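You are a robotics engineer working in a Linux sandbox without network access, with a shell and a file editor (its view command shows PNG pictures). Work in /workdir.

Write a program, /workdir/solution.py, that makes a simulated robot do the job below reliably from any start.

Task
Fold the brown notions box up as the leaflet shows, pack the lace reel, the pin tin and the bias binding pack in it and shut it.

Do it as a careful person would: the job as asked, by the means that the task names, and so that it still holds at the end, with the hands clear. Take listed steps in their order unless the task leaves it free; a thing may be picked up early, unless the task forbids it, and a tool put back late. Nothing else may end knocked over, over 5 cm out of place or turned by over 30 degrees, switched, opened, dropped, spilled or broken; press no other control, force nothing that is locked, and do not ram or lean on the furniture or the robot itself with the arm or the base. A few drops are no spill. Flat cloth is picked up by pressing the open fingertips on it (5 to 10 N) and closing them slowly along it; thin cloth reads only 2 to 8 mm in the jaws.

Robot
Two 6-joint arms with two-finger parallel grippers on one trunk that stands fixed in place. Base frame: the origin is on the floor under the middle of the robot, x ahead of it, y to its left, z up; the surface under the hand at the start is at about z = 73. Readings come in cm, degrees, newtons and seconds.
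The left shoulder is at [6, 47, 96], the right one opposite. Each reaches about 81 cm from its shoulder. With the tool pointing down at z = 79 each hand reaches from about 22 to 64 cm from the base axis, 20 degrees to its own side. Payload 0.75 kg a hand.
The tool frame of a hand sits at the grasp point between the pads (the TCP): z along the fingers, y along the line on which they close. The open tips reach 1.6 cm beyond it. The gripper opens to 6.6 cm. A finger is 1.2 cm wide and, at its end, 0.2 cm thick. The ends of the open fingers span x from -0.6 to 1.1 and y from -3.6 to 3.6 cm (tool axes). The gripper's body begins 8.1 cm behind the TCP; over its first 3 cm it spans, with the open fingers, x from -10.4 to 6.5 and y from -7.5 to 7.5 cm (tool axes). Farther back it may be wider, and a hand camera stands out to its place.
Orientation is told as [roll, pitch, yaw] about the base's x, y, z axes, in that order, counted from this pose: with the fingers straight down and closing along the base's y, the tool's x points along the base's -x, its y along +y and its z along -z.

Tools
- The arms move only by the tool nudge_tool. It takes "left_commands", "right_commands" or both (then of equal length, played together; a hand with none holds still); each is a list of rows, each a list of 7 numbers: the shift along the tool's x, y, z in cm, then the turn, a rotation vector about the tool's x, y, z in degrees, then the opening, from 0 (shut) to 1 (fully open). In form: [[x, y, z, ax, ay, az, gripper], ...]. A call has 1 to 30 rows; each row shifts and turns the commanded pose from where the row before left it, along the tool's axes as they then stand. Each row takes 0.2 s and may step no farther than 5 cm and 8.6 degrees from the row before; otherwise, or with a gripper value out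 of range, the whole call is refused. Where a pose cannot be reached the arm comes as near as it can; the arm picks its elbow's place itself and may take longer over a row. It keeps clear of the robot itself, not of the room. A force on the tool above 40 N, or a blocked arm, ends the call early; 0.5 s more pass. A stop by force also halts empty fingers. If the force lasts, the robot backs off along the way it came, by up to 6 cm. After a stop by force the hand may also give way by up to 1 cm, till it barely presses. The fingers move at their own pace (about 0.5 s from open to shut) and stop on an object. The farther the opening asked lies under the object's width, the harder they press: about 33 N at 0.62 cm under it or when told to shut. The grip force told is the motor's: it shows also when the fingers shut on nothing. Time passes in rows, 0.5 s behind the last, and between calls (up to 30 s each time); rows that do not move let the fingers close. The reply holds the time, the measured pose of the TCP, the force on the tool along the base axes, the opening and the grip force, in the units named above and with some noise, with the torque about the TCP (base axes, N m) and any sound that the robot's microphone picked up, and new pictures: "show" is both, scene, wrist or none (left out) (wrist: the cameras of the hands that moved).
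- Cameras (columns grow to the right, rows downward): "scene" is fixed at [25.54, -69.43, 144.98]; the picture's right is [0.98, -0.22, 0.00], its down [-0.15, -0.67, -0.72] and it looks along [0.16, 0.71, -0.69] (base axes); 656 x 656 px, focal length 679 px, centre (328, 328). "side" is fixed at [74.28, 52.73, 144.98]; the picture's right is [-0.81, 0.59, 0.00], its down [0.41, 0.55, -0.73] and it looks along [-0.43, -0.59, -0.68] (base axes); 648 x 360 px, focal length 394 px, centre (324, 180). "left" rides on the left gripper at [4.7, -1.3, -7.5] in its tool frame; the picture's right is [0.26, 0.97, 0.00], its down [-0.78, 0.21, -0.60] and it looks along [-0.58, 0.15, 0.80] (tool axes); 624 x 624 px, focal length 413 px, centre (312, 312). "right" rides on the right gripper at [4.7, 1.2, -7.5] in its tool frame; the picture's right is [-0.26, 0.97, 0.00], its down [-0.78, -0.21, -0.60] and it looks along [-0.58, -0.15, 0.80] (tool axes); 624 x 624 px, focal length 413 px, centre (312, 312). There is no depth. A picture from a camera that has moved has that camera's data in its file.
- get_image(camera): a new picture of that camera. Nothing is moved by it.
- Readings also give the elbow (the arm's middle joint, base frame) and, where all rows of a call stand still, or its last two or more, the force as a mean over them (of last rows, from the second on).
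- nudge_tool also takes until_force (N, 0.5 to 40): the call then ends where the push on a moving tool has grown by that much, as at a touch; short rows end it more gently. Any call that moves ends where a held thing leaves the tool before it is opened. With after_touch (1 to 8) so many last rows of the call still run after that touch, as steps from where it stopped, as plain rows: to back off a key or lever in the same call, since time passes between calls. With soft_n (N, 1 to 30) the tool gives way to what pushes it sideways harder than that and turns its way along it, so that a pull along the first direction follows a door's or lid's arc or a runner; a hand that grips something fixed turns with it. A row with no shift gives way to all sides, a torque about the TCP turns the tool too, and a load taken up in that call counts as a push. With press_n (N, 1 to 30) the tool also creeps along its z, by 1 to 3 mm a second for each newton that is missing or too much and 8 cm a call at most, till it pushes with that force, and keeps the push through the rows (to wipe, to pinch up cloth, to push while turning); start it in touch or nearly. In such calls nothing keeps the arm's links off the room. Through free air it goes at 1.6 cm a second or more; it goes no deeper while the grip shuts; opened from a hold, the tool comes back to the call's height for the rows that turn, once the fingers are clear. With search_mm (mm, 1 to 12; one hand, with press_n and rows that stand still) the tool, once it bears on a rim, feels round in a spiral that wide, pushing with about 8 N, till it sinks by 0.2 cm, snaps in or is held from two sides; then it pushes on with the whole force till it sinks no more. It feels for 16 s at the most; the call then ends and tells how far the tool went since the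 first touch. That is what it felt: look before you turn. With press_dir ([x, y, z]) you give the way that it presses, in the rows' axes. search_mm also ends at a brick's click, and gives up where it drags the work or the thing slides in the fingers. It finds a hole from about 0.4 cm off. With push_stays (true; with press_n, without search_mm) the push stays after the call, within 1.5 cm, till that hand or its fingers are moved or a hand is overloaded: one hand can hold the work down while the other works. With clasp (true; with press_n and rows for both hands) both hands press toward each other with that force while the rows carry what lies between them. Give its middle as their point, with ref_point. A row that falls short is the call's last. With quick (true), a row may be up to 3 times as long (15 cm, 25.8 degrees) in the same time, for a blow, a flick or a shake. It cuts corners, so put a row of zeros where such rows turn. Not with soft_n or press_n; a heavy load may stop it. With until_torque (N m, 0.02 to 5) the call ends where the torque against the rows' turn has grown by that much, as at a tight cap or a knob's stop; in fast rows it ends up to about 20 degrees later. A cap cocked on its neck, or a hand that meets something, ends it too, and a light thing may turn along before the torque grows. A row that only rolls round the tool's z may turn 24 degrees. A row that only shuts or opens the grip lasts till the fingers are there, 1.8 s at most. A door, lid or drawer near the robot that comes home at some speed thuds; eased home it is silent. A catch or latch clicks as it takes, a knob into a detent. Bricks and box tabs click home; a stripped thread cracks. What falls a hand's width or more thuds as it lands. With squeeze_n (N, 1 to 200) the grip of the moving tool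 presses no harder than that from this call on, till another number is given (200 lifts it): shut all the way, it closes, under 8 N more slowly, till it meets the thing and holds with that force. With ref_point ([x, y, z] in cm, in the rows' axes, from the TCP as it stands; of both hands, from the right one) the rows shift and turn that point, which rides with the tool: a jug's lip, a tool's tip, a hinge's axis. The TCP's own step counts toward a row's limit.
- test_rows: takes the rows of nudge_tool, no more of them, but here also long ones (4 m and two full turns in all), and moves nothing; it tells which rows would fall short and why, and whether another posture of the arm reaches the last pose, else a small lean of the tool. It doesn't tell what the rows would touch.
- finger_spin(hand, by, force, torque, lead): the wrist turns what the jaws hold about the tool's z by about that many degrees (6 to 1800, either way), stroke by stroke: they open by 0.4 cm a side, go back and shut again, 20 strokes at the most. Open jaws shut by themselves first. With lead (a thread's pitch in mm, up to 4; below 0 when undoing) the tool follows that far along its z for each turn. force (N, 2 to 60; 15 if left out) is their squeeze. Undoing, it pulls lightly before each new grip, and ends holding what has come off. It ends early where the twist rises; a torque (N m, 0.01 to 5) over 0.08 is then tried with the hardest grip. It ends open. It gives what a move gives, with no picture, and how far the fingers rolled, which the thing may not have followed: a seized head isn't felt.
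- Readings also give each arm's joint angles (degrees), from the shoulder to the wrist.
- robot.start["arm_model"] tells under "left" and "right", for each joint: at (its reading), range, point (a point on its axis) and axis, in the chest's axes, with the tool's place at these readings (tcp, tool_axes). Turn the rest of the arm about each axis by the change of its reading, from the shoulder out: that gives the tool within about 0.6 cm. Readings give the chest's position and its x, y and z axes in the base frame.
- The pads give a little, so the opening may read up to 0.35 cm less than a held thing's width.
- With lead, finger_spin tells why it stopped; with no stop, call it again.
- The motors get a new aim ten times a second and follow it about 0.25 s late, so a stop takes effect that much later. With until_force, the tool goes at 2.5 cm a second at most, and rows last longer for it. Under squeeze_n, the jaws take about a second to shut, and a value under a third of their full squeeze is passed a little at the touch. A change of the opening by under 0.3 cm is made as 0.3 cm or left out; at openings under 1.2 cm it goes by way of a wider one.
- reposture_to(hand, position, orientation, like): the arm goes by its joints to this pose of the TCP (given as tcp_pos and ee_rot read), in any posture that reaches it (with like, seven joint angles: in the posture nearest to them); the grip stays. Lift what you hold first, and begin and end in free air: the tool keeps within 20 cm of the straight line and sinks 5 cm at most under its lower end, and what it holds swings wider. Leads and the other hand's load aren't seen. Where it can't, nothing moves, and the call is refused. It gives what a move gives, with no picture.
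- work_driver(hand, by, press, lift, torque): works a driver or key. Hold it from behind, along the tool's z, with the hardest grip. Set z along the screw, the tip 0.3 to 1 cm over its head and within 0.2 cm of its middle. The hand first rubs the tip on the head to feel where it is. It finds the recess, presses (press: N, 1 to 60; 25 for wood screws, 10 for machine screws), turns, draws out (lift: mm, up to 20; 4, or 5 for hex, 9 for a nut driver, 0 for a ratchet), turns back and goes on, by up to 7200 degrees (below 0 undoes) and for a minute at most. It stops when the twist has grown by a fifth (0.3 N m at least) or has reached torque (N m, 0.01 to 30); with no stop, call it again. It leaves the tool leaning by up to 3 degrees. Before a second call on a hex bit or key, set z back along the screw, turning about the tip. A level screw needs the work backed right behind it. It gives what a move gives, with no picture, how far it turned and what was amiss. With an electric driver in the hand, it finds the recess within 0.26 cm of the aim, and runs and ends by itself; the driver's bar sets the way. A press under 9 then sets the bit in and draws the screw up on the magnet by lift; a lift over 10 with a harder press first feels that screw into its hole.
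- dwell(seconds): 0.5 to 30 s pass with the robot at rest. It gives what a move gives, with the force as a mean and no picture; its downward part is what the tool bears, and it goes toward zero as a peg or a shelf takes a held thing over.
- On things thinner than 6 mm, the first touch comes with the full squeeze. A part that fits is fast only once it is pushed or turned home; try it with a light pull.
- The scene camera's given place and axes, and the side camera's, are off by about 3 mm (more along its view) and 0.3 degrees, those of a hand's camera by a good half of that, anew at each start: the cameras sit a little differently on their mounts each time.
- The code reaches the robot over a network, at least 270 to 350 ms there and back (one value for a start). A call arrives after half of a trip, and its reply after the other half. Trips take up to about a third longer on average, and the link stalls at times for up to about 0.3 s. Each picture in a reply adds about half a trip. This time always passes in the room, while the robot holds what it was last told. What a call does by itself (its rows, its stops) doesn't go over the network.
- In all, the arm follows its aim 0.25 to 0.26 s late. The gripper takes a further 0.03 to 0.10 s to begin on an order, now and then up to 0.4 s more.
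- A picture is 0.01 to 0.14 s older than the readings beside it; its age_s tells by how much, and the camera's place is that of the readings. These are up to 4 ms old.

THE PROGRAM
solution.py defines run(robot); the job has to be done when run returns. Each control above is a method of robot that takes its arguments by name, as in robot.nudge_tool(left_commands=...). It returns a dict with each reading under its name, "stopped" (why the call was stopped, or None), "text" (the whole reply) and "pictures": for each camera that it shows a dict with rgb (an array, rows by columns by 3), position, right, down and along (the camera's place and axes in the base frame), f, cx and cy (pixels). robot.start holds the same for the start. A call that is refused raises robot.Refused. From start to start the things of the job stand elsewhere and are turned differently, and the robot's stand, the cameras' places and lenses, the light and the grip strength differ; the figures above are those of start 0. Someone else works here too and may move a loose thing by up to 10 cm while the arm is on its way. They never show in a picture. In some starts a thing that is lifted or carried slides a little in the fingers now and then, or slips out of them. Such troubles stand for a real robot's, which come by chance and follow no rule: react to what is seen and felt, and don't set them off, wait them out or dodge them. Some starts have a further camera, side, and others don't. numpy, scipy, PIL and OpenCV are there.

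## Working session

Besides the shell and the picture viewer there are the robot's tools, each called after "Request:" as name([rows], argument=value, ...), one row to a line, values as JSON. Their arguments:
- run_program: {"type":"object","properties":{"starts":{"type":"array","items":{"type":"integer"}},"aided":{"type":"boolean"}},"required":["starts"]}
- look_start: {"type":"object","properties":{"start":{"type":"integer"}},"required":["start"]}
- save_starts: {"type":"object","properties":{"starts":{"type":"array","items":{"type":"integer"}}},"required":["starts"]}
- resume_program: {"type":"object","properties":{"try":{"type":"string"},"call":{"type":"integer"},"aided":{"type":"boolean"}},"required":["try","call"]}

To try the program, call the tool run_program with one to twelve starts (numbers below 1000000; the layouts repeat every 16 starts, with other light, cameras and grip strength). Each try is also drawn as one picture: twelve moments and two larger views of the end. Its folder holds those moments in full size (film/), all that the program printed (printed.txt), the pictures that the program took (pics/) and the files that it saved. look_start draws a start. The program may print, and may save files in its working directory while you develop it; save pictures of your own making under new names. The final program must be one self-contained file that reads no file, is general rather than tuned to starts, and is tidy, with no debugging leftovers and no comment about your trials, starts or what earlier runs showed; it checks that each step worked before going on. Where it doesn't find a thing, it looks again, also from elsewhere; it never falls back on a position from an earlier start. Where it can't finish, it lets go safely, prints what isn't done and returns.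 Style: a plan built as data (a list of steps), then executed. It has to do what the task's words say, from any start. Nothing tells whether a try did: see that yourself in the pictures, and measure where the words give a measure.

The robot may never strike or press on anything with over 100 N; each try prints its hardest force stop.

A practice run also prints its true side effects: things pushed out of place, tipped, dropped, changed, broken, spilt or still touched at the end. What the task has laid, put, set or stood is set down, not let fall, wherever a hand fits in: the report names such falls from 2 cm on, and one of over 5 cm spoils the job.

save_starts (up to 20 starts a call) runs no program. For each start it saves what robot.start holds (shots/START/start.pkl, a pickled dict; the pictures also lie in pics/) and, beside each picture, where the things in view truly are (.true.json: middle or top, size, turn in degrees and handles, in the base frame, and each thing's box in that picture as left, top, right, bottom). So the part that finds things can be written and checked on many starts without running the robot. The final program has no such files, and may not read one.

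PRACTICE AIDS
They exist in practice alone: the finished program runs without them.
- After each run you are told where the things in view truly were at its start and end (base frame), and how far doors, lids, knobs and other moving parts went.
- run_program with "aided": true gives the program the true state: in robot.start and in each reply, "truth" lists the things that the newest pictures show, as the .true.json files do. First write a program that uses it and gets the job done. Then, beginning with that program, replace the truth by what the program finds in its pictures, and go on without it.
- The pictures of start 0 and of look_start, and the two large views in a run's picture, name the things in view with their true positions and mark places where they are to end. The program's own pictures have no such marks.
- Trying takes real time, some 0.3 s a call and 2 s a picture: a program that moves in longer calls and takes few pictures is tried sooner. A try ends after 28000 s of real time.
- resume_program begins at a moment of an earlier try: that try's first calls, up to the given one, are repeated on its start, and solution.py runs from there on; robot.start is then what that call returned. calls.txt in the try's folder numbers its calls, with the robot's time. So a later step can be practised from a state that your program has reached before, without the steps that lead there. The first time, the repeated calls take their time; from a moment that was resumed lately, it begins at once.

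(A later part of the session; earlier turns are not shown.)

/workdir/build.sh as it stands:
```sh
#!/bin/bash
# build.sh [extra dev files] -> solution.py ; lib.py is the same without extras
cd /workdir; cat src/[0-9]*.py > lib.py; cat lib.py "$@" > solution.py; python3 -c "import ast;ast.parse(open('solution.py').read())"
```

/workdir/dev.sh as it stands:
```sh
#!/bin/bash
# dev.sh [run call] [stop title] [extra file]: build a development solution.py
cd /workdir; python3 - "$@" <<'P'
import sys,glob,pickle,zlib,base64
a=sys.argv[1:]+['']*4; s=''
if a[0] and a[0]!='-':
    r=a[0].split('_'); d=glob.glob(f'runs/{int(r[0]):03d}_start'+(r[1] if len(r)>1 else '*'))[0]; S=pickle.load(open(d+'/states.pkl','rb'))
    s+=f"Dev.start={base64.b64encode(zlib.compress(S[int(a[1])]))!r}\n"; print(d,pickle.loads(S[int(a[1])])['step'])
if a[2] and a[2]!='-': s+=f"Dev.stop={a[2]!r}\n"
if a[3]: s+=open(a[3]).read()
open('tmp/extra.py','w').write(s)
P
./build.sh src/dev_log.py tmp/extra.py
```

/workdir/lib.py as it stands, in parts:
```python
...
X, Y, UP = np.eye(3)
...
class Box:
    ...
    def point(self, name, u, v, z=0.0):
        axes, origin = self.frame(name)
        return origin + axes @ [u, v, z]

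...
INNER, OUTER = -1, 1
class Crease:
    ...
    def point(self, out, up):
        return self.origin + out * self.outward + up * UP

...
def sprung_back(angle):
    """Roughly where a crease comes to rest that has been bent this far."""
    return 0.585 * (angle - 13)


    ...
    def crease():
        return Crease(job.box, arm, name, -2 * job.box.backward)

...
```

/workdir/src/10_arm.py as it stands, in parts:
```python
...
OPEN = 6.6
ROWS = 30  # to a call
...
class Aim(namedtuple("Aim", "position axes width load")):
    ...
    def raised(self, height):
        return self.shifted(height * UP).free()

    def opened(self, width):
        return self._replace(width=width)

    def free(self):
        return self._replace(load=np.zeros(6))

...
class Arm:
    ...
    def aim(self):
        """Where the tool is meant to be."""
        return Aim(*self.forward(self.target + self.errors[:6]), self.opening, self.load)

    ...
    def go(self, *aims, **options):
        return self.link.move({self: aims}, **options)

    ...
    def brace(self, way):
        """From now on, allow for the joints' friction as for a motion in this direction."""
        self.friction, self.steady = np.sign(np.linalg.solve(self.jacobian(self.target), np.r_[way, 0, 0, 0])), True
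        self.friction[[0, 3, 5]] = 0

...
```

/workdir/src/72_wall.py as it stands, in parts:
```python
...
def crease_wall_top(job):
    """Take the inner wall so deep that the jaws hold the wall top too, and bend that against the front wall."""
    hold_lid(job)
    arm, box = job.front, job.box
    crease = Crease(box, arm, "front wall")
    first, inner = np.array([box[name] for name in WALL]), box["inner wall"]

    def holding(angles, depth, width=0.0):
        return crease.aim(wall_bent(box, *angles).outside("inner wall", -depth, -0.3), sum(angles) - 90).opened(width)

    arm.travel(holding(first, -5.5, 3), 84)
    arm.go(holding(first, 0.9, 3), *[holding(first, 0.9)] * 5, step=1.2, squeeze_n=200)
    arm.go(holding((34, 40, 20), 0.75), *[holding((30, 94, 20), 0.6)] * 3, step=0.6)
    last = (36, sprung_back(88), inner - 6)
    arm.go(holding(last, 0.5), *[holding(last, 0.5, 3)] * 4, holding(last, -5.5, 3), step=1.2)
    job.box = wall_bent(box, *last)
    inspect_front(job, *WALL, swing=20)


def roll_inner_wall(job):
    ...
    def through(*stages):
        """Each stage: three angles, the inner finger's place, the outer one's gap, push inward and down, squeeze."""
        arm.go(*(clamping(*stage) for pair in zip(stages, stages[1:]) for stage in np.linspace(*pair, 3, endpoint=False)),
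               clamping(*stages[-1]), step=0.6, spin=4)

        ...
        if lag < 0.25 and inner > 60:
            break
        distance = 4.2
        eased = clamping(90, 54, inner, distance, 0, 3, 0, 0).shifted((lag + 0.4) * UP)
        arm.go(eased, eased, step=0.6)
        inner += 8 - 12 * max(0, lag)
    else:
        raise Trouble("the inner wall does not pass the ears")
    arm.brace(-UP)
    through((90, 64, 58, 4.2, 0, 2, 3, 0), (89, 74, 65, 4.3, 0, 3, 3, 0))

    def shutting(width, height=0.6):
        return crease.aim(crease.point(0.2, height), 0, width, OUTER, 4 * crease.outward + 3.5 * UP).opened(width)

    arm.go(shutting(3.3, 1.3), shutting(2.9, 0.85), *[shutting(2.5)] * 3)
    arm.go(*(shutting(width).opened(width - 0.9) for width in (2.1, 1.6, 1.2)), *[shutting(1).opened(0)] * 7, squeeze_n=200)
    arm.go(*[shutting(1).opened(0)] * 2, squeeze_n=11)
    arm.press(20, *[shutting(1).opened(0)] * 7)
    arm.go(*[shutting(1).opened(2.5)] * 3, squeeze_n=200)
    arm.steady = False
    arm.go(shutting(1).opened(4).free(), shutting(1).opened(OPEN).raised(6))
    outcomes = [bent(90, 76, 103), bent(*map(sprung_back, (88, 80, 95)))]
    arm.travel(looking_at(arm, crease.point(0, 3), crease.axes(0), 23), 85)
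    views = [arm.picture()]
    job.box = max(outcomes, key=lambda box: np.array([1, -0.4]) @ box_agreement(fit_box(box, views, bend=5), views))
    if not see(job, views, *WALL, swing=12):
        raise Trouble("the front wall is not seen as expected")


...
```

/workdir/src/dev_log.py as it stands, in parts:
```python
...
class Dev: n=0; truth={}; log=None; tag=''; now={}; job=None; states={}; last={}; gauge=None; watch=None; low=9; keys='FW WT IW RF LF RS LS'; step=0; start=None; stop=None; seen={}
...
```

```bash
cd /workdir && cat src/60_goods.py src/37_goods.py; cat dev/back.py dev/e42.py
```

```text
# ---------------------------------------------------------------------------------- handling the goods

WING_STATION, LAST_STATION = (38.0, -7.0), (38.0, 0.0)
PACKING_LEAN = 15
GRIP_DEPTH = 1.2

Grasp = namedtuple("Grasp", "arm direction lean")


def gripping(good, foot, direction, lean, width=0.0):
    """The aim that has the jaws across a thing that stands on this point; the tool leans in a direction."""
    point = foot + (good.height - GRIP_DEPTH + 0.6 * sin(lean)) * UP + 0.5 * sin(lean) * heading(direction)
    return fingertip(point, leaning(direction, lean)).opened(width)


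def foot_of(place):
    return np.array([*place[:2], TABLE])


def choose_grasp(job, name, leans):
    """The most upright grasp within reach whose fingers stay clear of the other goods, or None."""
    good, place = GOODS[name], job.goods[name]
    foot, options = foot_of(place), []
    for arm in job.arms:
        radial = bearing(arm, foot)
        if is_round(good):
            directions = [(radial + skew, abs(skew) / 30) for skew in range(-90, 91, 15)]
        else:
            directions = [(place[2] + half + skew, abs(skew) * 3 + abs(wrap(place[2] + half - radial)) / 30)
                          for half in (0, 180) for skew in (0, -10, 10, -20, 20)]
        for (direction, cost), lean in itertools.product(directions, leans):
            aim = gripping(good, foot, direction, lean)
            if arm.reaches([aim, aim.raised(6)], 58):
                fingers = foot[:2] + np.outer((-4, 4), aim.axes[:2, 1])
                room = min([np.linalg.norm(fingers - other[:2], axis=1).min() - radius(GOODS[key])
                            for key, other in job.goods.items() if key != name], default=9)
                options.append((cost + lean + 20 * max(0, 1.5 - room) + arm.stretch(aim) / 10,
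                                Grasp(arm, direction, lean)))
    return min(options, key=lambda option: option[0])[1] if options else None


def pick_up(job, name, leans, height):
    """Look at a thing from close by, take it and lift it. Gives the grasp."""
    good = GOODS[name]
    for _ in range(4):
        if name not in job.goods:
            survey(job)
        grasp = choose_grasp(job, name, leans) if name in job.goods else None
        if grasp is None:
            raise Trouble(f"the {name} is not found within reach")
        arm, expected = grasp.arm, job.goods.pop(name)
        aim = gripping(good, foot_of(expected), *grasp[1:], OPEN)
        arm.travel(looking_at(arm, foot_of(expected) + good.height * UP, aim.axes, 18), height)
        place = spot_good(good, arm.picture())
        if place is not None:
            job.goods[name] = place
            if np.linalg.norm((place - expected)[:2]) < 2 and (is_round(good) or abs(sin(place[2] - expected[2])) < 0.3):
                break
    else:
        raise Trouble(f"the {name} does not stay where it was seen")
    grasp = grasp._replace(direction=grasp.direction + (0 if is_round(good) else wrap(2 * (place[2] - expected[2])) / 2))
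    aim = gripping(good, foot_of(job.goods.pop(name)), *grasp[1:], OPEN)
    arm.go(aim.raised(3), aim, step=2)
    arm.go(*[aim.opened(0)] * 7, squeeze_n=10)
    arm.go(aim.opened(0).raised(2))
    if not has(arm, good):
        if arm.width > 1:
            arm.go(aim.opened(0), *[aim] * 3)
        arm.go(aim.raised(6))
        raise Trouble(f"the {name} is not in the hand")
    return grasp


def has(arm, good):
    return abs(arm.width - good.width) < 0.6


def set_down(name, grasp, foot, height):
    """Carry the thing over, lower it on to this point and let go."""
    good, arm = GOODS[name], grasp.arm
    aim = gripping(good, foot - 0.05 * UP, *grasp[1:])
    arm.travel(aim.raised(min(6.5, height - foot[2])), height)
    if has(arm, good):
        arm.go(aim.raised(1.5), step=2)
    if not has(arm, good):
        raise Trouble(f"the {name} has slipped from the hand")
    arm.go(aim.raised(0.5), aim)
    free = aim.opened(good.width + 0.7)
    arm.go(*[free] * 3, free.raised(1.5), free.raised(6.5), step=2)


def clearance(job, points):
    """How far points of the table are from all ground that the box will cover."""
    first, last = job.box.moved(job.front_station), job.box.moved(job.station(LAST_STATION))
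    sliding = [*job.box.footprint(), *first.footprint(), first.point("floor", 0, -19)[:2]]
    packing = [last.point("floor", u, v) for u in (-12.5, 12.5) for v in (-12, 28)]
    return np.minimum(outside(sliding, points), outside(packing, points))


def in_the_way(job, name):
    """Whether a thing lies where the box has to go, or too far off to be packed from there."""
    return (name not in job.goods or clearance(job, [job.goods[name][:2]])[0] < radius(GOODS[name]) + 1.5
            or choose_grasp(job, name, [PACKING_LEAN]) is None)


def parking_spot(job, name, arm, origin):
    """The bare spot clear of the box's way, and easy to reach, that lies nearest to where the thing was."""
    size, table = radius(GOODS[name]), job.table
    reach = np.linalg.norm(table - arm.shoulder[:2], axis=1)
    disc = (np.linalg.norm(grid(span(9, 1), span(9, 1)), axis=1) <= size + 1.5).sum()
    bare = cKDTree(table).query_ball_point(table, size + 1.5, return_length=True) / disc
    room = np.min([np.linalg.norm(table - other[:2], axis=1) - radius(GOODS[key]) - size
                   for key, other in job.goods.items()] + [np.full(len(table), 9.0)], 0)
    cost = (np.linalg.norm(table - origin[:2], axis=1) + 300 * (1 - bare) + 20 * np.maximum(0, 3 - room)
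            + 20 * np.maximum(0, size + 2.5 - clearance(job, table)) + 20 * np.maximum(0, reach - 57))
    return foot_of(table[np.argmin(cost)])


def move_aside(job, name):
    if name not in job.goods:
        return survey(job)
    origin = job.goods[name]
    grasp = pick_up(job, name, range(PACKING_LEAN, 50, 5), 82)
    spot = parking_spot(job, name, grasp.arm, origin)
    grasp = grasp._replace(direction=bearing(grasp.arm, spot))
    set_down(name, grasp, spot, 79)
    grasp.arm.travel(looking_at(grasp.arm, spot, grasp.arm.aim().axes, 20))
    place = spot_good(GOODS[name], grasp.arm.picture())
    if place is not None:
        job.goods[name] = place


# ---------------------------------------------------------------------------------- seeing the goods

Good = namedtuple("Good", "colour length width height slot")
GOODS = {"lace reel": Good("pale", 5.2, 5.2, 1.8, (-4.6, -1.0)),
         "pin tin": Good("red", 5.0, 5.0, 1.8, (4.6, -1.0)),
         "bias binding pack": Good("purple", 6.8, 4.0, 1.7, (0.0, 3.95))}


def is_round(good):
    return good.length == good.width


def radius(good):
    return good.width / 2 if is_round(good) else np.hypot(good.length, good.width) / 2


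def rims(good, places):
    """Points round the foot of a thing for each of many places (x, y, yaw), and their outward normals."""
    if is_round(good):
        normals = np.array([heading(angle) for angle in range(0, 360, 18)])
        points = normals * good.width / 2
    else:
        normals = np.repeat([X, Y, -X, -Y], 5, 0)
        along = np.tile(np.linspace(-0.8, 0.8, 5), 4)[:, None]
        points = (normals + along * np.cross(UP, normals)) * [good.length / 2, good.width / 2, 0]
    turns = Rotation.from_euler("z", places[:, 2:], degrees=True).as_matrix()
    return (np.einsum("pij,nj->pni", turns, points) + (places * [1, 1, 0] + TABLE * UP)[:, None],
            np.einsum("pij,nj->pni", turns, normals))


def colour_scores(good, view, places):
    """How much each place looks like the thing: its size, its colour, and bare table round it."""
    points, normals = rims(good, places)
    far = ((view.camera().position - points) * normals).sum(-1, keepdims=True) < 0
    outline = points + far * good.height * UP
    middle = outline.mean(1, keepdims=True)
    body = np.concatenate([outline - 0.5 * normals, (outline[:, ::2] + middle) / 2], 1)
    ring, shown = view.sample("table", outline + 0.8 * normals)
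    share = {colour: view.sample(colour, body)[0].mean(1) for colour in ("table", "red", "purple", "pale")}
    foreign = sum(share[colour] for colour in ("red", "purple") if colour != good.colour)
    own = np.minimum(share[good.colour] / (0.7 if good.colour == "pale" else 0.25), 1)
    return (ring.sum(1) / np.maximum(shown.sum(1), 15) - share["table"]) * own - 3 * foreign


def edge_scores(good, view, places, blur):
    """How well the rim of the thing's top lies on edges of the view, for each place."""
    points, normals = rims(good, places)
    points, camera = points + good.height * UP, view.camera()
    pixel = view.project(points, camera)
    step = view.project(points + 0.05 * np.cross(UP, normals), camera) - pixel
    cells = view.cells(pixel)
    distance, shown = view.things.distance(cells, step[..., ::-1] * [-1, 1]), view.shows(cells)
    blur = blur * view.focal / np.linalg.norm(points.mean((0, 1)) - camera.position) + 0.7
    return (np.exp(-0.5 * (distance / blur) ** 2) * shown).sum(1) / np.maximum(shown.sum(1), 14)


def fit_good(good, view, place, reach=1.2):
    """Refine the place of a thing by its edges. Gives the place and how well it fits."""
    for share in (1, 0.3, 0.1):
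        shifts = span(reach * share, reach * share / 5.01)
        places = place + grid(shifts, shifts, [0] if is_round(good) else span(24 * share, 5.99 * share))
        scores = edge_scores(good, view, places, max(0.05, 0.15 * reach * share))
        place = places[np.argmax(scores)]
    return place, scores.max()


def spot_good(good, view):
    """Search a view for a thing that lies on the table. Gives its place, or None."""
    spots = grid(np.arange(22, 80, 0.8), np.arange(-62, 62, 0.8), [0])
    seen = view.sample(good.colour, spots + (TABLE + good.height) * UP)[0]
    seen = cv2.dilate(np.uint8(seen).reshape(len(np.unique(spots[:, 0])), -1), np.ones((7, 7), np.uint8))
    spots = spots[seen.ravel() > 0]
    if not len(spots):
        return None
    disc = good._replace(length=good.length * 0.8, width=good.length * 0.8) if not is_round(good) else good
    spots = spots[np.argsort(-colour_scores(disc, view, spots))[:40]]
    places = (spots[:, None] + grid([0], [0], [0] if is_round(good) else np.arange(0, 180, 12))).reshape(-1, 3)
    scores = colour_scores(good, view, places)
    place, fit = fit_good(good, view, places[np.argmax(scores)])
    return place if scores.max() > 0.65 and fit > 0.45 else None


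def bare_table(views, points):
    """Which points of the table top most views show to be bare."""
    bare, shown = np.sum([view.sample("table", points) for view in views], 0)
    return (bare > 0) & (bare >= 0.4 * shown)
def wallgrip(s,u=0,lam=0,g=0,up=0,b=None):
    b=b or s.b; Q,c=b.T('F'); p=c+Q@[u,-6.55,4.8-2.6]
    R=frame(-UP,Q[:,1])
    if R[:,0]@(shoulder('right')-p)<0: R=R@Rz(180)
    return at(p+up*UP,R@Ry(lam),g=g,xc=0)
def seize(s):
    s.travel('right',wallgrip(s,g=4,up=4),z=84); s.go(right=[wallgrip(s,g=4),*[wallgrip(s)]*4],step=1.5)
def shove(s,pose):
    b=Box(pose,s.b.ang); w=wallgrip(s,b=b); s.go(right=[wallgrip(s,up=.1),wallgrip(s,b=b,up=.1),w,(*w[:3],wrench((8*UP,0*UP)))],step=1.5); s.b=b; s.see()
def flatten(s,h,k,F=10,r=3.2):
    O,e,n=s.b.hinge(k); lam,sg=s.pick_lean(h,k,0,(-1,0,1)); R=hinge_tool(e,0,lam,sg)
    def P(th,out=0,F=0,z=0):
        c,sn=cs(th); N=e*sn-n*c; return at(O+r*(e*c+n*sn)+N*(.15+out)+z*UP,R,F=F*N)
    G=lambda *W,**kw:s.go(**{h:list(W)},**kw); th=s.b.ang[k]
    s.travel(h,P(th,1.5,z=3),z=83); G(P(th,1.5),*[P(f,.3,3) for f in(90,105,120,135,150,165)],P(176,0,F),P(176,0,F),step=1,log=0); s.peek(h,'crush')
    G(*[P(f,.3,0) for f in(165,150,135,120,105,90)],P(80,1.5),P(80,1.5,z=3),step=1,log=0); s.see(h,'done')
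def hold_right(s):
    a=s.arm['right']; a.g=0
def slant(s,sv,lam,roll=0):
    Q=Rz(s.b.pose[2]); c,sn=cs(lam); z=Q@[0,sv*sn,-c]
    return frame(z,np.cross(UP,Q@[0,sv,0]))@Rz(roll)
def raise_back(s):
    O,e,n=s.b.hinge('FW'); O=O-.15*UP; ax=np.cross(e,UP)
    p,R=wallgrip(s)[:2]
    def tl(t): Q=rv(-ax*t); return (O+Q@(p-O),Q@R,0)
    RL=slant(s,-1,55); B=s.b.but()
    def L(bw,lid=0,r=10.5,out=0,F=0):
        b=B.but(BW=bw,LID=lid); Q,_=b.T('LID'); return at(b.pt('LID',0,11.7+r,-.15-out),RL,g=3,xc=-.6,F=-F*Q[:,2])
    w=L(10); s.travel('left',(w[0]+10*Rz(B.pose[2])[:,1],*w[1:]))
    s.go(right=[tl(t) for t in(5,10,15)]); s.peek('scene','tilt')
    s.go(left=[w,L(25),L(30)],right=[tl(15),tl(15),tl(10)]); s.peek('scene','under')
    s.go(left=[L(35),L(40),L(45)],right=[tl(5),tl(0),(*tl(0),wrench((8*UP,0*UP)))])
    s.go(left=[L(55,F=1),L(65,F=1),L(75,F=1),L(85,F=1.5),L(90,F=2),L(90,10,F=2)]); s.peek('left','up'); s.peek('scene')
    s.go(left=[L(f) for f in(80,70,60,50,40)]+[L(40,out=2)]); s.see('scene','rest')
def ear_sweep(s,h,k,R,th0,top=172,r=3.6,z=3.2):
    su=PANELS[PANELS[k][0]][2][0]; ev=PANELS[k][2][1]; B=s.b.but()
    def P(f,out=0,up=0,F=0):
        b=B.but(**{k:f}); Q,_=b.T(k); N=-Q[:,2]; n=R.T@N
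        sup=abs(n[0])*.75+abs(n[1])*1.0
        return at(b.pt(k,su*(8.65+z),ev*(6.57+r),-.15-sup-out)+up*UP,R,xc=0,F=F*N)
    G=lambda *W,**kw:s.go(**{h:list(W)},**kw)
    s.travel(h,P(th0,1,4),z=84); G(P(th0,1),*[P(f,F=1.5) for f in np.linspace(th0,top,8)],step=1.5); s.peek(h,'swept')
    G(*[P(f,.3) for f in np.linspace(top,90,6)],P(85,1),P(85,1,4),step=1.5,log=0); s.see(h,'done')
def shut(s):
    B=s.b.but(); RL=slant(s,-1,50); RR=slant(s,1,63); V=Rz(B.pose[2])[:,1]
    def L(bw,lid=0,r=10.5,out=0,F=0,fw=0,R=RL):
        b=s.b.but(BW=bw,LID=lid); Q,_=b.T('LID'); return at(b.pt('LID',0,11.7+r,-.15-out),R,g=4,xc=.6*np.clip((R[:,0]@Q[:,2])/.2,-1,1),F=-F*Q[:,2]+fw*V)
    def Rt(v,z,F=0): return at(s.b.pt('F',0,v,z),RR,g=4,xc=-.6,F=-F*V)
    p,R=s.arm['right'].want(); s.go(right=[(p,R,3),(p,R,3),(p+5*UP,R,3)],log=0)
    def S(v,up=0,F=0): return at(s.b.pt('F',0,v,4.85+up),RR,g=4,xc=.6,F=F*UP)
    s.travel('right',S(-5.4,3),z=83); s.go(right=[S(-5.4,.5),S(-5.4),S(-5.4,F=16)],step=1)
    bw=s.b.ang['BW']
    s.go(left=[L(bw,out=1.5),*[L(f,F=1) for f in(55,65,75,85)],L(90,F=2),L(90,12,F=2),L(90,24,9,F=2)]); s.peek('scene','up')
    s.go(left=[L(90,36,8,F=2),L(90,45,7.5,F=2),L(90,56,7,F=2)]); s.peek('scene','56')
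    s.go(right=[S(-5.4),S(-5.6,.6),S(-8,.8)]); s.see('scene','released')
    s.go(left=[L(90,62,7,F=2),L(90,68,7,F=2)]); s.peek('right','68')
    s.go(left=[L(90,73,7,F=6)]); s.see('right','landed')
    s.go(right=[Rt(-6.8,6.6,0),Rt(-5.9,6.6,3),Rt(-5.5,6.6,5)],step=.5); s.peek('right','pushed')
    s.go(left=[L(90,77,7,F=8)],step=1); s.peek('right','in'); s.peek('scene')
    s.go(right=[Rt(-8,7),Rt(-12,10)],step=1); s.peek('right','free')
    s.go(left=[L(90,85,8,F=6),L(90,90,9,F=8)],step=1); s.peek('right','down')
    s.go(left=[L(90,90,9,F=20)]*2); s.peek('right','pressed')
    s.go(left=[L(90,90,9),L(90,90,9,out=4),L(90,90,9,out=8)]); s.see('right','off'); s.see('scene')
def ear_sweep(s,h,k,R,th0,top=172,r=3.6,z=3.2):
    su=PANELS[PANELS[k][0]][2][0]; ev=PANELS[k][2][1]; B=s.b.but()
    def P(f,out=0,up=0,F=0):
        b=B.but(**{k:f}); Q,_=b.T(k); N=-Q[:,2]; n=R.T@N
        sup=abs(n[0])*.75+abs(n[1])*1.0
        return at(b.pt(k,su*(8.65+z),ev*(6.57+r),-.15-sup-out)+up*UP,R,xc=0,F=F*N)
    G=lambda *W,**kw:s.go(**{h:list(W)},**kw)
    s.travel(h,P(th0,1,4),z=84); G(P(th0,1),*[P(f,F=1.5) for f in np.linspace(th0,top,8)],step=1.5); s.peek(h,'swept')
    G(*[P(f,.3) for f in np.linspace(top,90,6)],P(85,1),P(85,1,4),step=1.5,log=0); s.see(h,'done')
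def shut(s):
    V=Rz(s.b.pose[2])[:,1]; RR=slant(s,1,63); RO=-90
    def RL(t): return slant(s,-1,t,RO)
    sg=1 if RL(0)[:,1]@V>0 else -1
    def L(bw,lid=0,r=10.5,out=0,F=0,t=50,w=0):
        b=s.b.but(BW=bw,LID=lid); Q,_=b.T('LID'); return at(b.pt('LID',0,11.7+r,-.15-out),RL(t),w,-sg,xc=0,F=-F*Q[:,2])
    def S(v,up=0,F=0): return at(s.b.pt('F',0,v,4.85+up),RR,g=4,xc=.6,F=F*UP)
    def T(lid,F=0,fw=0,out=0):
        b=s.b.but(BW=90,LID=lid); return at(b.pt('LID',0,11.7+.7,-.15-out),RL(90-lid),6.6,sg,xc=0,F=F*UP+fw*V)
    def P(lid,fl,F=0,out=0,z=5.4):
        b=s.b.but(BW=90,LID=lid,FL=fl); Q,c=b.T('F'); t=Q.T@(b.pt('FL',0,28.4,-.15)-c); ph=np.clip(lid+fl-90-75,-20,5)
        R=slant(s,1,ph+23,90)
        if R[0,0]>0: R=slant(s,1,ph+23,-90)
        z=max(z,t[2]-2); v=t[1]+(t[2]-z)*np.tan(np.radians(ph))-.2-out; p=c+Q@[0,v,z]; w=at(p,R,g=0,xc=0); f=Q@[0,-F*cs(ph+20)[0],-F*cs(ph+20)[1]]
        return (*w[:3],wrench((f,c+Q@t-w[0])))
    def say(tag,cam='right'):
        s.see(cam,tag); b=s.b; Q,c=b.T('F'); p,R=s.true('right'); pl,Rl=s.true('left'); print('      tip',(Q.T@(b.pt('FL',0,28.4,-.15)-c))[1:],'finger',Q.T@(p+1.6*R[:,2]-c),'rear',Q.T@(pl+Rl@[0,sg*3.3,1.6]-c))
    p,R=s.arm['right'].want(); s.go(right=[(p,R,3),(p,R,3),(p+5*UP,R,3)],log=0)
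    s.travel('right',S(-5.8,3),z=83); s.go(right=[S(-5.8,.5),S(-5.8),S(-5.8,F=16)],step=1)
    bw=39; w=L(bw,out=2.5); s.go(left=[w],joint=True)
    s.go(left=[*[L(f,F=1,out=.2) for f in(45,55,65,75,85)],L(90,F=2,out=.2),L(90,12,9.5,F=2,out=.2,w=3),L(90,24,8.3,F=2,w=6.6),L(90,36,7.3,F=2,w=6.6)]); s.peek('scene','36')
    s.go(left=[T(45,2,2),T(53,2,2),T(61,3,2),T(61,12,3)]); say('61','scene')
    s.go(right=[S(-5.8),S(-6,.6),S(-9,.6),S(-13,1)]); say('released')
    s.go(left=[T(64,15,3)]); s.go(right=[P(64,49,out=2.5)],joint=True); s.go(right=[P(64,49,out=.7)]*4); say('ready')
    s.go(right=[P(64,55,1.5),P(64,70,3.5),P(64,85,5.5)],left=[T(64,15,3),T(64,15,4),T(64,15,5)],step=.5); say('85')
    s.go(right=[P(64,100,6.5),P(65,108,6.5)],left=[T(64,15,5),T(65,15,5)],step=.5); say('108')
    s.go(right=[P(69,107,6.5),P(72,105,6.5)],left=[T(70,15,5),T(76,15,5)],step=.5); say('in'); s.peek('scene')
    s.go(right=[P(72,105,0,out=.5),P(72,105,0,out=4,z=6)],left=[T(77,15,3),T(78,15,2)]); say('free')
    s.go(left=[T(85,15,1),T(92,15,0)],step=1); say('down')
    s.go(left=[T(92),T(90,out=2),T(90,out=6)]); say('off'); s.see('scene')
def run(robot):
    s=Ex(robot,9,[39.4,4,0],dict(LS=89,RS=89,LF=90,RF=90,FW=89,WT=90,IW=89,LB=92,RB=88,LW=94,RW=93,FL=49,BW=39),['left','right'])
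    shut(s)
```

```bash
cd /workdir && cat tmp/x.py; cut -c1-170 runs/097_start5/printed.txt | head -70; echo; cut -c1-170 runs/089_start5/printed.txt | tail -32
```

```text
Dev.watch='roll'; ROWS=5; Dev.low=2.1; Dev.keys='FW WT IW RF'
PLAN=[s._replace(tries=1) if s.title.startswith('roll') else s for s in PLAN]
  314 FW=55 WT=54 IW=36 RF=80 37.6 -14.2 73.2  r [ -0.2 -10.1   2.1][-0.2 -6.4  6.9] F=[-6. -2.  5.] g=0
  327 FW=90 WT=79 IW=62 RF=92 37.6 -14.2 73.2  r [-0.1 -7.   1.8][-0.1 -3.5  1.8] F=[-1. -2. -0.] g=2
  330 FW=89 WT=92 IW=67 RF=90 37.8 -14.2 73.2  r [ 0.3 -7.   1.2][ 0.3 -4.6  1.2] F=[-1. -2.  1.] g=3
  333 FW=90 WT=93 IW=62 RF=91 37.8 -14.1 73.2  r [ 0.4 -6.9  1.2][ 0.4 -4.3  1.2] F=[ 2. -3.  8.] g=5
  335 FW=89 WT=84 IW=81 RF=90 37.9 -14.1 73.1  r [ 0.4 -6.9  1.1][ 0.4 -5.   1.2] F=[ 5. -0.  9.] g=23
  337 FW=89 WT=82 IW=84 RF=90 37.9 -14.1 73.1  r [ 0.4 -6.9  1.1][ 0.4 -5.1  1.2] F=[ 3. -1.  8.] g=21
  339 FW=89 WT=82 IW=85 RF=90 37.9 -14.1 73.1  r [ 0.4 -6.9  1.1][ 0.4 -5.1  1.2] F=[5. 1. 8.] g=11
  341 FW=89 WT=81 IW=85 RF=90 37.9 -14.1 73.1  r [ 0.5 -6.9  0.5][ 0.5 -4.9  0.6] F=[-1. -5. 18.] g=12
  343 FW=89 WT=81 IW=85 RF=90 37.9 -14.1 73.1  r [ 0.6 -6.9  0.1][ 0.6 -4.9  0.1] F=[-5. -8. 24.] g=10
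  345 FW=89 WT=81 IW=84 RF=90 37.9 -14.1 73.1  r [ 0.6 -7.1  0.1][ 0.6 -4.8  0.1] F=[-5. -8. 21.] g=0
   #346 stopped in row 3 (right hand): the force on the tool passed its limit at 41 N (the readings are from after the
  347 FW=87 WT=74 IW=68 RF=89 37.8 -14.2 73.1  r [ 0.9 -9.8  0.1][ 0.9 -3.4  0.1] F=[-2.  2.  0.] g=3
307:roll the inner wall over #347 t=693 [ 37.8 -14.1  -2.3] [-0.   0.1 -1.3] LS=81/88! RS=79/88! LF=81/89! RF=79/89! FW=34/87! WT=43/74! IW=24/68!
roll the inner wall over: stopped in row 3 (right hand): the force on the tool passed its limit at 41 N (the readings are from after the stop); the commanded pose is now 
Not done: roll the inner wall over; lock the tabs
  353 FW=51 WT=54 IW=49 RF=80 37.8 -14.2 73.2  l [-1.9 23.9  0.4][ 2.7 28.6  0.4] F=[ 4. -3. -0.] g=0

   push 306 FW=52 WT=40 IW=33 RF=79 LF=80 RS=78 LS=78 LID=-0 [37.6, -14.2, 73.2] -2.0
      tips [-4.9   5.02] [-1.02  7.63] [-5.9, -4.0, 4.6] 0.1
   push 308 FW=62 WT=47 IW=38 RF=81 LF=81 RS=77 LS=77 LID=-0 [37.6, -14.2, 73.2] -2.0
      tips [-2.53  4.59] [1.36 7.2 ] [-5.8, -4.3, 3.8] 0.0
   #309 stopped in row 2 (right hand): the force on the tool passed its limit at 40 N (the readings are from after the
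302:roll the inner wall over #309 t=644 [ 37.8 -14.1  -2.3] [ 0.2  0.1 -0.3] FW=36/62! WT=38/47! IW=25/38!
roll the inner wall over: stopped in row 2 (right hand): the force on the tool passed its limit at 40 N (the readings are from after the stop); the commanded pose is now 
   push 317 FW=50 WT=40 IW=33 RF=79 LF=80 RS=76 LS=76 LID=-0 [38.0, -14.2, 73.2] -1.0
      tips [-4.94  5.06] [-1.03  7.68] [-6.2, -4.3, 4.2] 0.0
   push 319 FW=61 WT=48 IW=39 RF=80 LF=80 RS=76 LS=76 LID=-0 [38.0, -14.2, 73.2] -1.0
      tips [-2.5  4.6] [1.38 7.21] [-6.6, -4.3, 4.5] 0.0
   push 321 FW=81 WT=37 IW=33 RF=88 LF=89 RS=75 LS=75 LID=-0 [38.2, -14.0, 73.2] -1.0
      tips [-1.08  4.63] [2.69 7.23] [-11.8, -12.1, 26.4] 0.0
   (58, 56, 3.6, 2, 3, 2) 323 FW=92 WT=44 IW=55 RF=106 LF=107 RS=84 LS=85 LID=-0 [38.2, -14.0, 73.1] -1.0
      tips [0.09 4.07] [3.95 4.79] [-10.8, -11.6, 21.9] 0.1
   (66, 65, 3.6, 2, 4, 3) 325 FW=91 WT=38 IW=72 RF=102 LF=103 RS=86 LS=86 LID=-0 [38.2, -14.0, 73.1] -1.0
      tips [0.21 4.32] [3.69 4.38] [-15.0, -15.0, 31.0] 1.0
   (74, 74, 3.6, 3, 5, 5) 327 FW=88 WT=71 IW=78 RF=89 LF=89 RS=88 LS=88 LID=-0 [38.3, -14.0, 73.2] -1.0
      tips [-0.06  2.29] [2.73 2.29] [-2.7, -0.1, 1.4] 1.4
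   (78, 82, 3.7, 4, 7, 6) 330 FW=88 WT=73 IW=87 RF=90 LF=89 RS=88 LS=88 LID=-0 [38.3, -14.0, 73.1] 0.0
      tips [0.1  2.21] [1.87 2.2 ] [-3.6, -2.8, -0.2] 3.8
   shut 333 FW=90 WT=70 IW=110 RF=90 LF=90 RS=88 LS=88 LID=-0 [38.4, -14.0, 73.2] 0.0
      tips [0.2  1.73] [1.04 1.74] [-2.1, -5.8, 21.6] 23.5
   down 335 FW=90 WT=71 IW=109 RF=90 LF=90 RS=88 LS=88 LID=-0 [38.4, -14.0, 73.2] 0.0
      tips [0.21 1.6 ] [1.05 1.62] [-3.8, -7.2, 26.7] 23.6
   end 337 FW=52 WT=41 IW=62 RF=80 LF=80 RS=81 LS=80 LID=-0 [38.4, -14.0, 73.2] 0.0
      tips [-2.84  7.36] [3.76 7.48] [-0.6, -1.0, -6.0] 0.1
313:roll the inner wall over #337 t=681 [ 37.8 -14.1  -2.3] [-0.6 -0.1 -2.3] FW=36/52! IW=25/62!
stop at 337
```

```bash
cd /workdir && python3 - <<'P'
s=open('src/72_wall.py').read()
a=s.index("    arm.brace(-UP)\n"); b=s.index("    outcomes = ")
s=s[:a]+'''    arm.brace(-UP)
    through((90, 60, 62, 4.1, 0, 2, 2, 0), (90, 66, 72, 3.9, 0, 3, 1, 0), (90, 68, 86, 3.7, 0, 3, 0, 2))

    def shutting(width, opening, height=1.7, down=0.0):
        return crease.aim(crease.point(0.2, height), 0, width, OUTER, 4 * crease.outward + down * UP).opened(opening)

    arm.go(*(shutting(width, width - 0.7) for width in (2.3, 1.9, 1.5, 1.2)), *[shutting(1, 0)] * 6, squeeze_n=200)
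    arm.go(*[shutting(1, 0)] * 3, squeeze_n=15)
    arm.go(*[shutting(1, 0, 0.5, 22)] * 4, step=0.3)
    arm.go(*[shutting(1, 0, 0.5, 5)] * 2, *[shutting(1, 2.5, 0.5)] * 3, squeeze_n=200)
    arm.steady = False
    arm.go(shutting(1, 4).free(), shutting(1, OPEN).raised(5))
'''+s[b:]
s=s.replace("*[holding((30, 94, 20), 0.6)] * 3","*[holding((30, 84, 20), 0.6)] * 3").replace("sprung_back(88), inner - 6","sprung_back(77), inner - 6")
open('src/72_wall.py','w').write(s)
P
cat > tmp/x.py <<'P'
Dev.watch='roll'; ROWS=5; Dev.low=5; Dev.keys='FW WT IW RF'
PLAN=[s._replace(tries=1) if s.title.startswith('roll') else s for s in PLAN]
P
./dev.sh 90_5 295 - tmp/x.py
```

```text
runs/090_start5 crease the wall top
```

Request:
resume_program(try="090_start5", call=295, aided=true)

```text
start 5: the program ran to its end; ended at 723 s after 81 calls; force stops 0; side effects: none; picture: runs/098_start5/film.png
truly, at the start (base frame, cm): brown notions box middle [43.2, -3.2, 73.1], turned -21.0 degrees; lace reel middle [71.1, 22.8, 73.9], turned 151.0 degrees; brown notions box inside top [43.3, -3.0, 73.3], turned -21.0 degrees; pin tin middle [35.5, -29.9, 73.9], turned 60.0 degrees; bias binding pack middle [41.3, 30.1, 73.8], turned -95.0 degrees; brown notions box inner wall middle [37.9, -17.0, 73.1], turned to 0.0 degrees (shut 90.0, open 0.0); brown notions box left front ear middle [29.5, -8.1, 73.1], turned to -0.0 degrees (shut 90.0, open 0.0); brown notions box wall top middle [38.9, -14.5, 73.1], turned to -0.0 degrees (shut 90.0, open 0.0); brown notions box front wall middle [39.9, -11.9, 73.1], turned to -0.0 degrees (shut 90.0, open 0.0); brown notions box left side middle [32.9, 0.8, 73.1], turned to 0.0 degrees (shut 90.0, open 0.0); brown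 notions box left back ear middle [36.2, 9.4, 73.1], turned to 0.0 degrees (shut 90.0, open 0.0); brown notions box left lid wing middle [40.5, 17.6, 73.1], turned to 0.0 degrees (shut 90.0, open 0.0); brown notions box right front ear middle [50.1, -16.0, 73.1], turned to -0.0 degrees (shut 90.0, open 0.0); brown notions box right side middle [53.6, -7.2, 73.1], turned to 0.0 degrees (shut 90.0, open 0.0); brown notions box lid middle [49.7, 13.7, 73.1], turned to -0.0 degrees (shut 90.0, open 0.0); brown notions box back wall middle [46.6, 5.5, 73.1], turned to -0.0 degrees (shut 90.0, open 0.0)
truly, at the end (base frame, cm): brown notions box middle [37.9, -14.1, 73.2], turned -1.0 degrees; lace reel middle [59.9, 29.1, 73.9], turned 153.0 degrees; brown notions box inside top [38.0, -13.9, 73.3], turned -1.0 degrees; pin tin middle [35.9, -36.1, 73.9], turned 80.0 degrees; bias binding pack middle [38.5, 35.0, 73.8], turned -18.0 degrees; brown notions box inner wall middle [37.8, -21.7, 78.6], turned to 63.1 degrees (shut 90.0, open 0.0); brown notions box wall top middle [37.8, -23.9, 77.3], turned to 40.1 degrees (shut 90.0, open 0.0); brown notions box left front ear middle [31.6, -21.0, 76.0], turned to 80.0 degrees (shut 90.0, open 0.0); brown notions box front wall middle [37.8, -22.5, 75.1], turned to 52.3 degrees (shut 90.0, open 0.0); brown notions box right front ear middle [44.0, -21.3, 76.0], turned to 80.6 degrees (shut 90.0, open 0.0); brown notions box left side middle [28.9, -13.9, 75.5], turned to 80.2 degrees (shut 90.0, open 0.0); brown notions box lid flap middle [38.5, 12.4, 73.2], turned to 1.2 degrees (shut 90.0, open 0.0); folded red blouse middle [46.8, 51.5, 75.7], turned -89.0 degrees; brown notions box right side middle [47.0, -14.3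, 75.5], turned to 81.1 degrees (shut 90.0, open 0.0); brown notions box left back ear middle [31.7, -7.1, 76.0], turned to 84.1 degrees (shut 90.0, open 0.0); folded red blouse middle [47.5, 50.7, 73.9], turned -91.0 degrees
truly, parts that move: brown notions box inner wall turns from 90 (shut) to 0 (open) degrees: 0 at the start, 0 to 109.1 on the way, 63.1 at the end; brown notions box left front ear turns from 90 (shut) to 0 (open) degrees: -0 at the start, -0 to 108.6 on the way, 80 at the end; brown notions box wall top turns from 90 (shut) to 0 (open) degrees: -0 at the start, -0 to 74.6 on the way, 40.1 at the end; brown notions box front wall turns from 90 (shut) to 0 (open) degrees: -0 at the start, -0 to 93.5 on the way, 52.3 at the end; brown notions box left side turns from 90 (shut) to 0 (open) degrees: 0 at the start, 0 to 88.4 on the way, 80.2 at the end; brown notions box left back ear turns from 90 (shut) to 0 (open) degrees: 0 at the start, 0 to 84.1 on the way, 84.1 at the end; brown notions box left lid wing turns from 90 (shut) to 0 (open) degrees: 0 at the start, 0 to 0.2 on the way, 0.2 at the end; brown notions box right front ear turns from 90 (shut) to 0 (open) degrees: -0 at the start, -0 to 108.5 on the way, 80.6 at the end
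37.6 -14.2 73.2  r [ -0.2 -10.1   2.2][-0.3 -6.8  7.4] F=[-6. -2.  5.] g=0
  320 FW=68 WT=42 IW=36 RF=83 37.6 -14.2 73.2  r [-0.3 -8.2  3.3][-0.3 -5.6  7.3] F=[-2. -4. -6.] g=1
  322 FW=82 WT=40 IW=36 RF=93 37.6 -14.2 73.2  r [-0.3 -7.4  3.4][-0.3 -4.   6.8] F=[-2. -4. -6.] g=1
  324 FW=87 WT=40 IW=36 RF=99 37.6 -14.2 73.2  r [-0.3 -7.1  3.5][-0.3 -3.5  6.6] F=[-1. -3. -5.] g=1
  326 FW=93 WT=34 IW=49 RF=108 37.6 -14.2 73.1  r [-0.2 -7.   3.9][-0.3 -3.   5.6] F=[-10. -10.  12.] g=0
  328 FW=93 WT=36 IW=53 RF=108 37.6 -14.2 73.1  r [-0.2 -7.1  4.1][-0.2 -3.   5.4] F=[-13. -14.  21.] g=0
  330 FW=91 WT=44 IW=44 RF=98 37.6 -14.2 73.4  r [-0.3 -6.8  4.7][-0.3 -2.   5.8] F=[ 2. -0. -6.] g=1
  332 FW=91 WT=39 IW=59 RF=98 37.6 -14.2 73.1  r [-0.2 -6.9  3.6][-0.2 -2.1  4.7] F=[-7. -8.  9.] g=0
  334 FW=91 WT=46 IW=50 RF=96 37.6 -14.2 73.3  r [-0.2 -6.8  4.1][-0.3 -2.   5.2] F=[ 2. -1. -5.] g=2
  336 FW=91 WT=44 IW=64 RF=95 37.6 -14.2 73.2  r [-0.2 -6.9  3.5][-0.2 -2.3  4.1] F=[-8. -7.  6.] g=1
  338 FW=91 WT=50 IW=55 RF=95 37.6 -14.2 73.3  r [-0.2 -6.8  3.9][-0.2 -2.1  4.5] F=[ 2. -1. -7.] g=2
  340 FW=91 WT=51 IW=65 RF=94 37.6 -14.2 73.2  r [-0.1 -7.   3.5][-0.1 -2.5  3.5] F=[-7. -8.  6.] g=1
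  342 FW=90 WT=57 IW=86 RF=92 37.7 -14.2 73.2  r [ 0.  -7.   2.3][ 0.  -3.9  2.3] F=[-1. -3. -0.] g=3
  345 FW=90 WT=61 IW=90 RF=91 37.8 -14.2 73.2  r [ 0.3 -6.9  2.2][ 0.3 -4.4  2.2] F=[-1. -2.  0.] g=3
  348 FW=90 WT=71 IW=109 RF=90 38.1 -14.1 73.2  r [ 0.6 -6.8  2.1][ 0.6 -5.9  2.1] F=[6. 1. 2.] g=24
  350 FW=90 WT=71 IW=109 RF=90 38.0 -14.1 73.2  r [ 0.6 -6.7  2.1][ 0.6 -5.9  2.1] F=[ 5. -1.  2.] g=23
  352 FW=90 WT=71 IW=109 RF=90 38.0 -14.1 73.2  r [ 0.6 -6.8  2.1][ 0.6 -5.9  2.1] F=[ 7. -0.  2.] g=16
  354 FW=90 WT=72 IW=108 RF=90 38.0 -14.1 73.2  r [ 0.4 -6.8  0.6][ 0.4 -5.9  0.6] F=[ 7.  0. 19.] g=16
  356 FW=90 WT=72 IW=108 RF=90 38.0 -14.1 73.2  r [ 0.4 -6.8  0.4][ 0.4 -5.9  0.5] F=[ 6.  1. 17.] g=14
  358 FW=90 WT=72 IW=108 RF=90 38.0 -14.1 73.2  r [ 0.3 -6.8  0.4][ 0.3 -6.   0.4] F=[5. 1. 0.] g=26
  360 FW=88 WT=62 IW=98 RF=89 37.9 -14.1 73.2  r [-0.5 -7.   0.4][-0.5 -4.5  0.4] F=[-1. -1. -4.] g=1
309:roll the inner wall over #365 t=706 [ 38.1 -12.7  -1.2] [ 0.2  1.4 -0.2] RS=79/88! FW=42/52! WT=45/40! IW=56/63!
Not done: roll the inner wall over; lock the tabs
  367 FW=52 WT=40 IW=63 RF=81 37.9 -14.1 73.2  l [-1.7 22.7  0.4][ 2.9 27.3  0.4] F=[ 1. -1.  0.] g=0
  369 FW=52 WT=40 IW=63 RF=81 37.9 -14.1 73.2  l [-2.3 23.3  3.8][ 2.3 28.   3.8] F=[ 6. -6. -6.] g=0
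```

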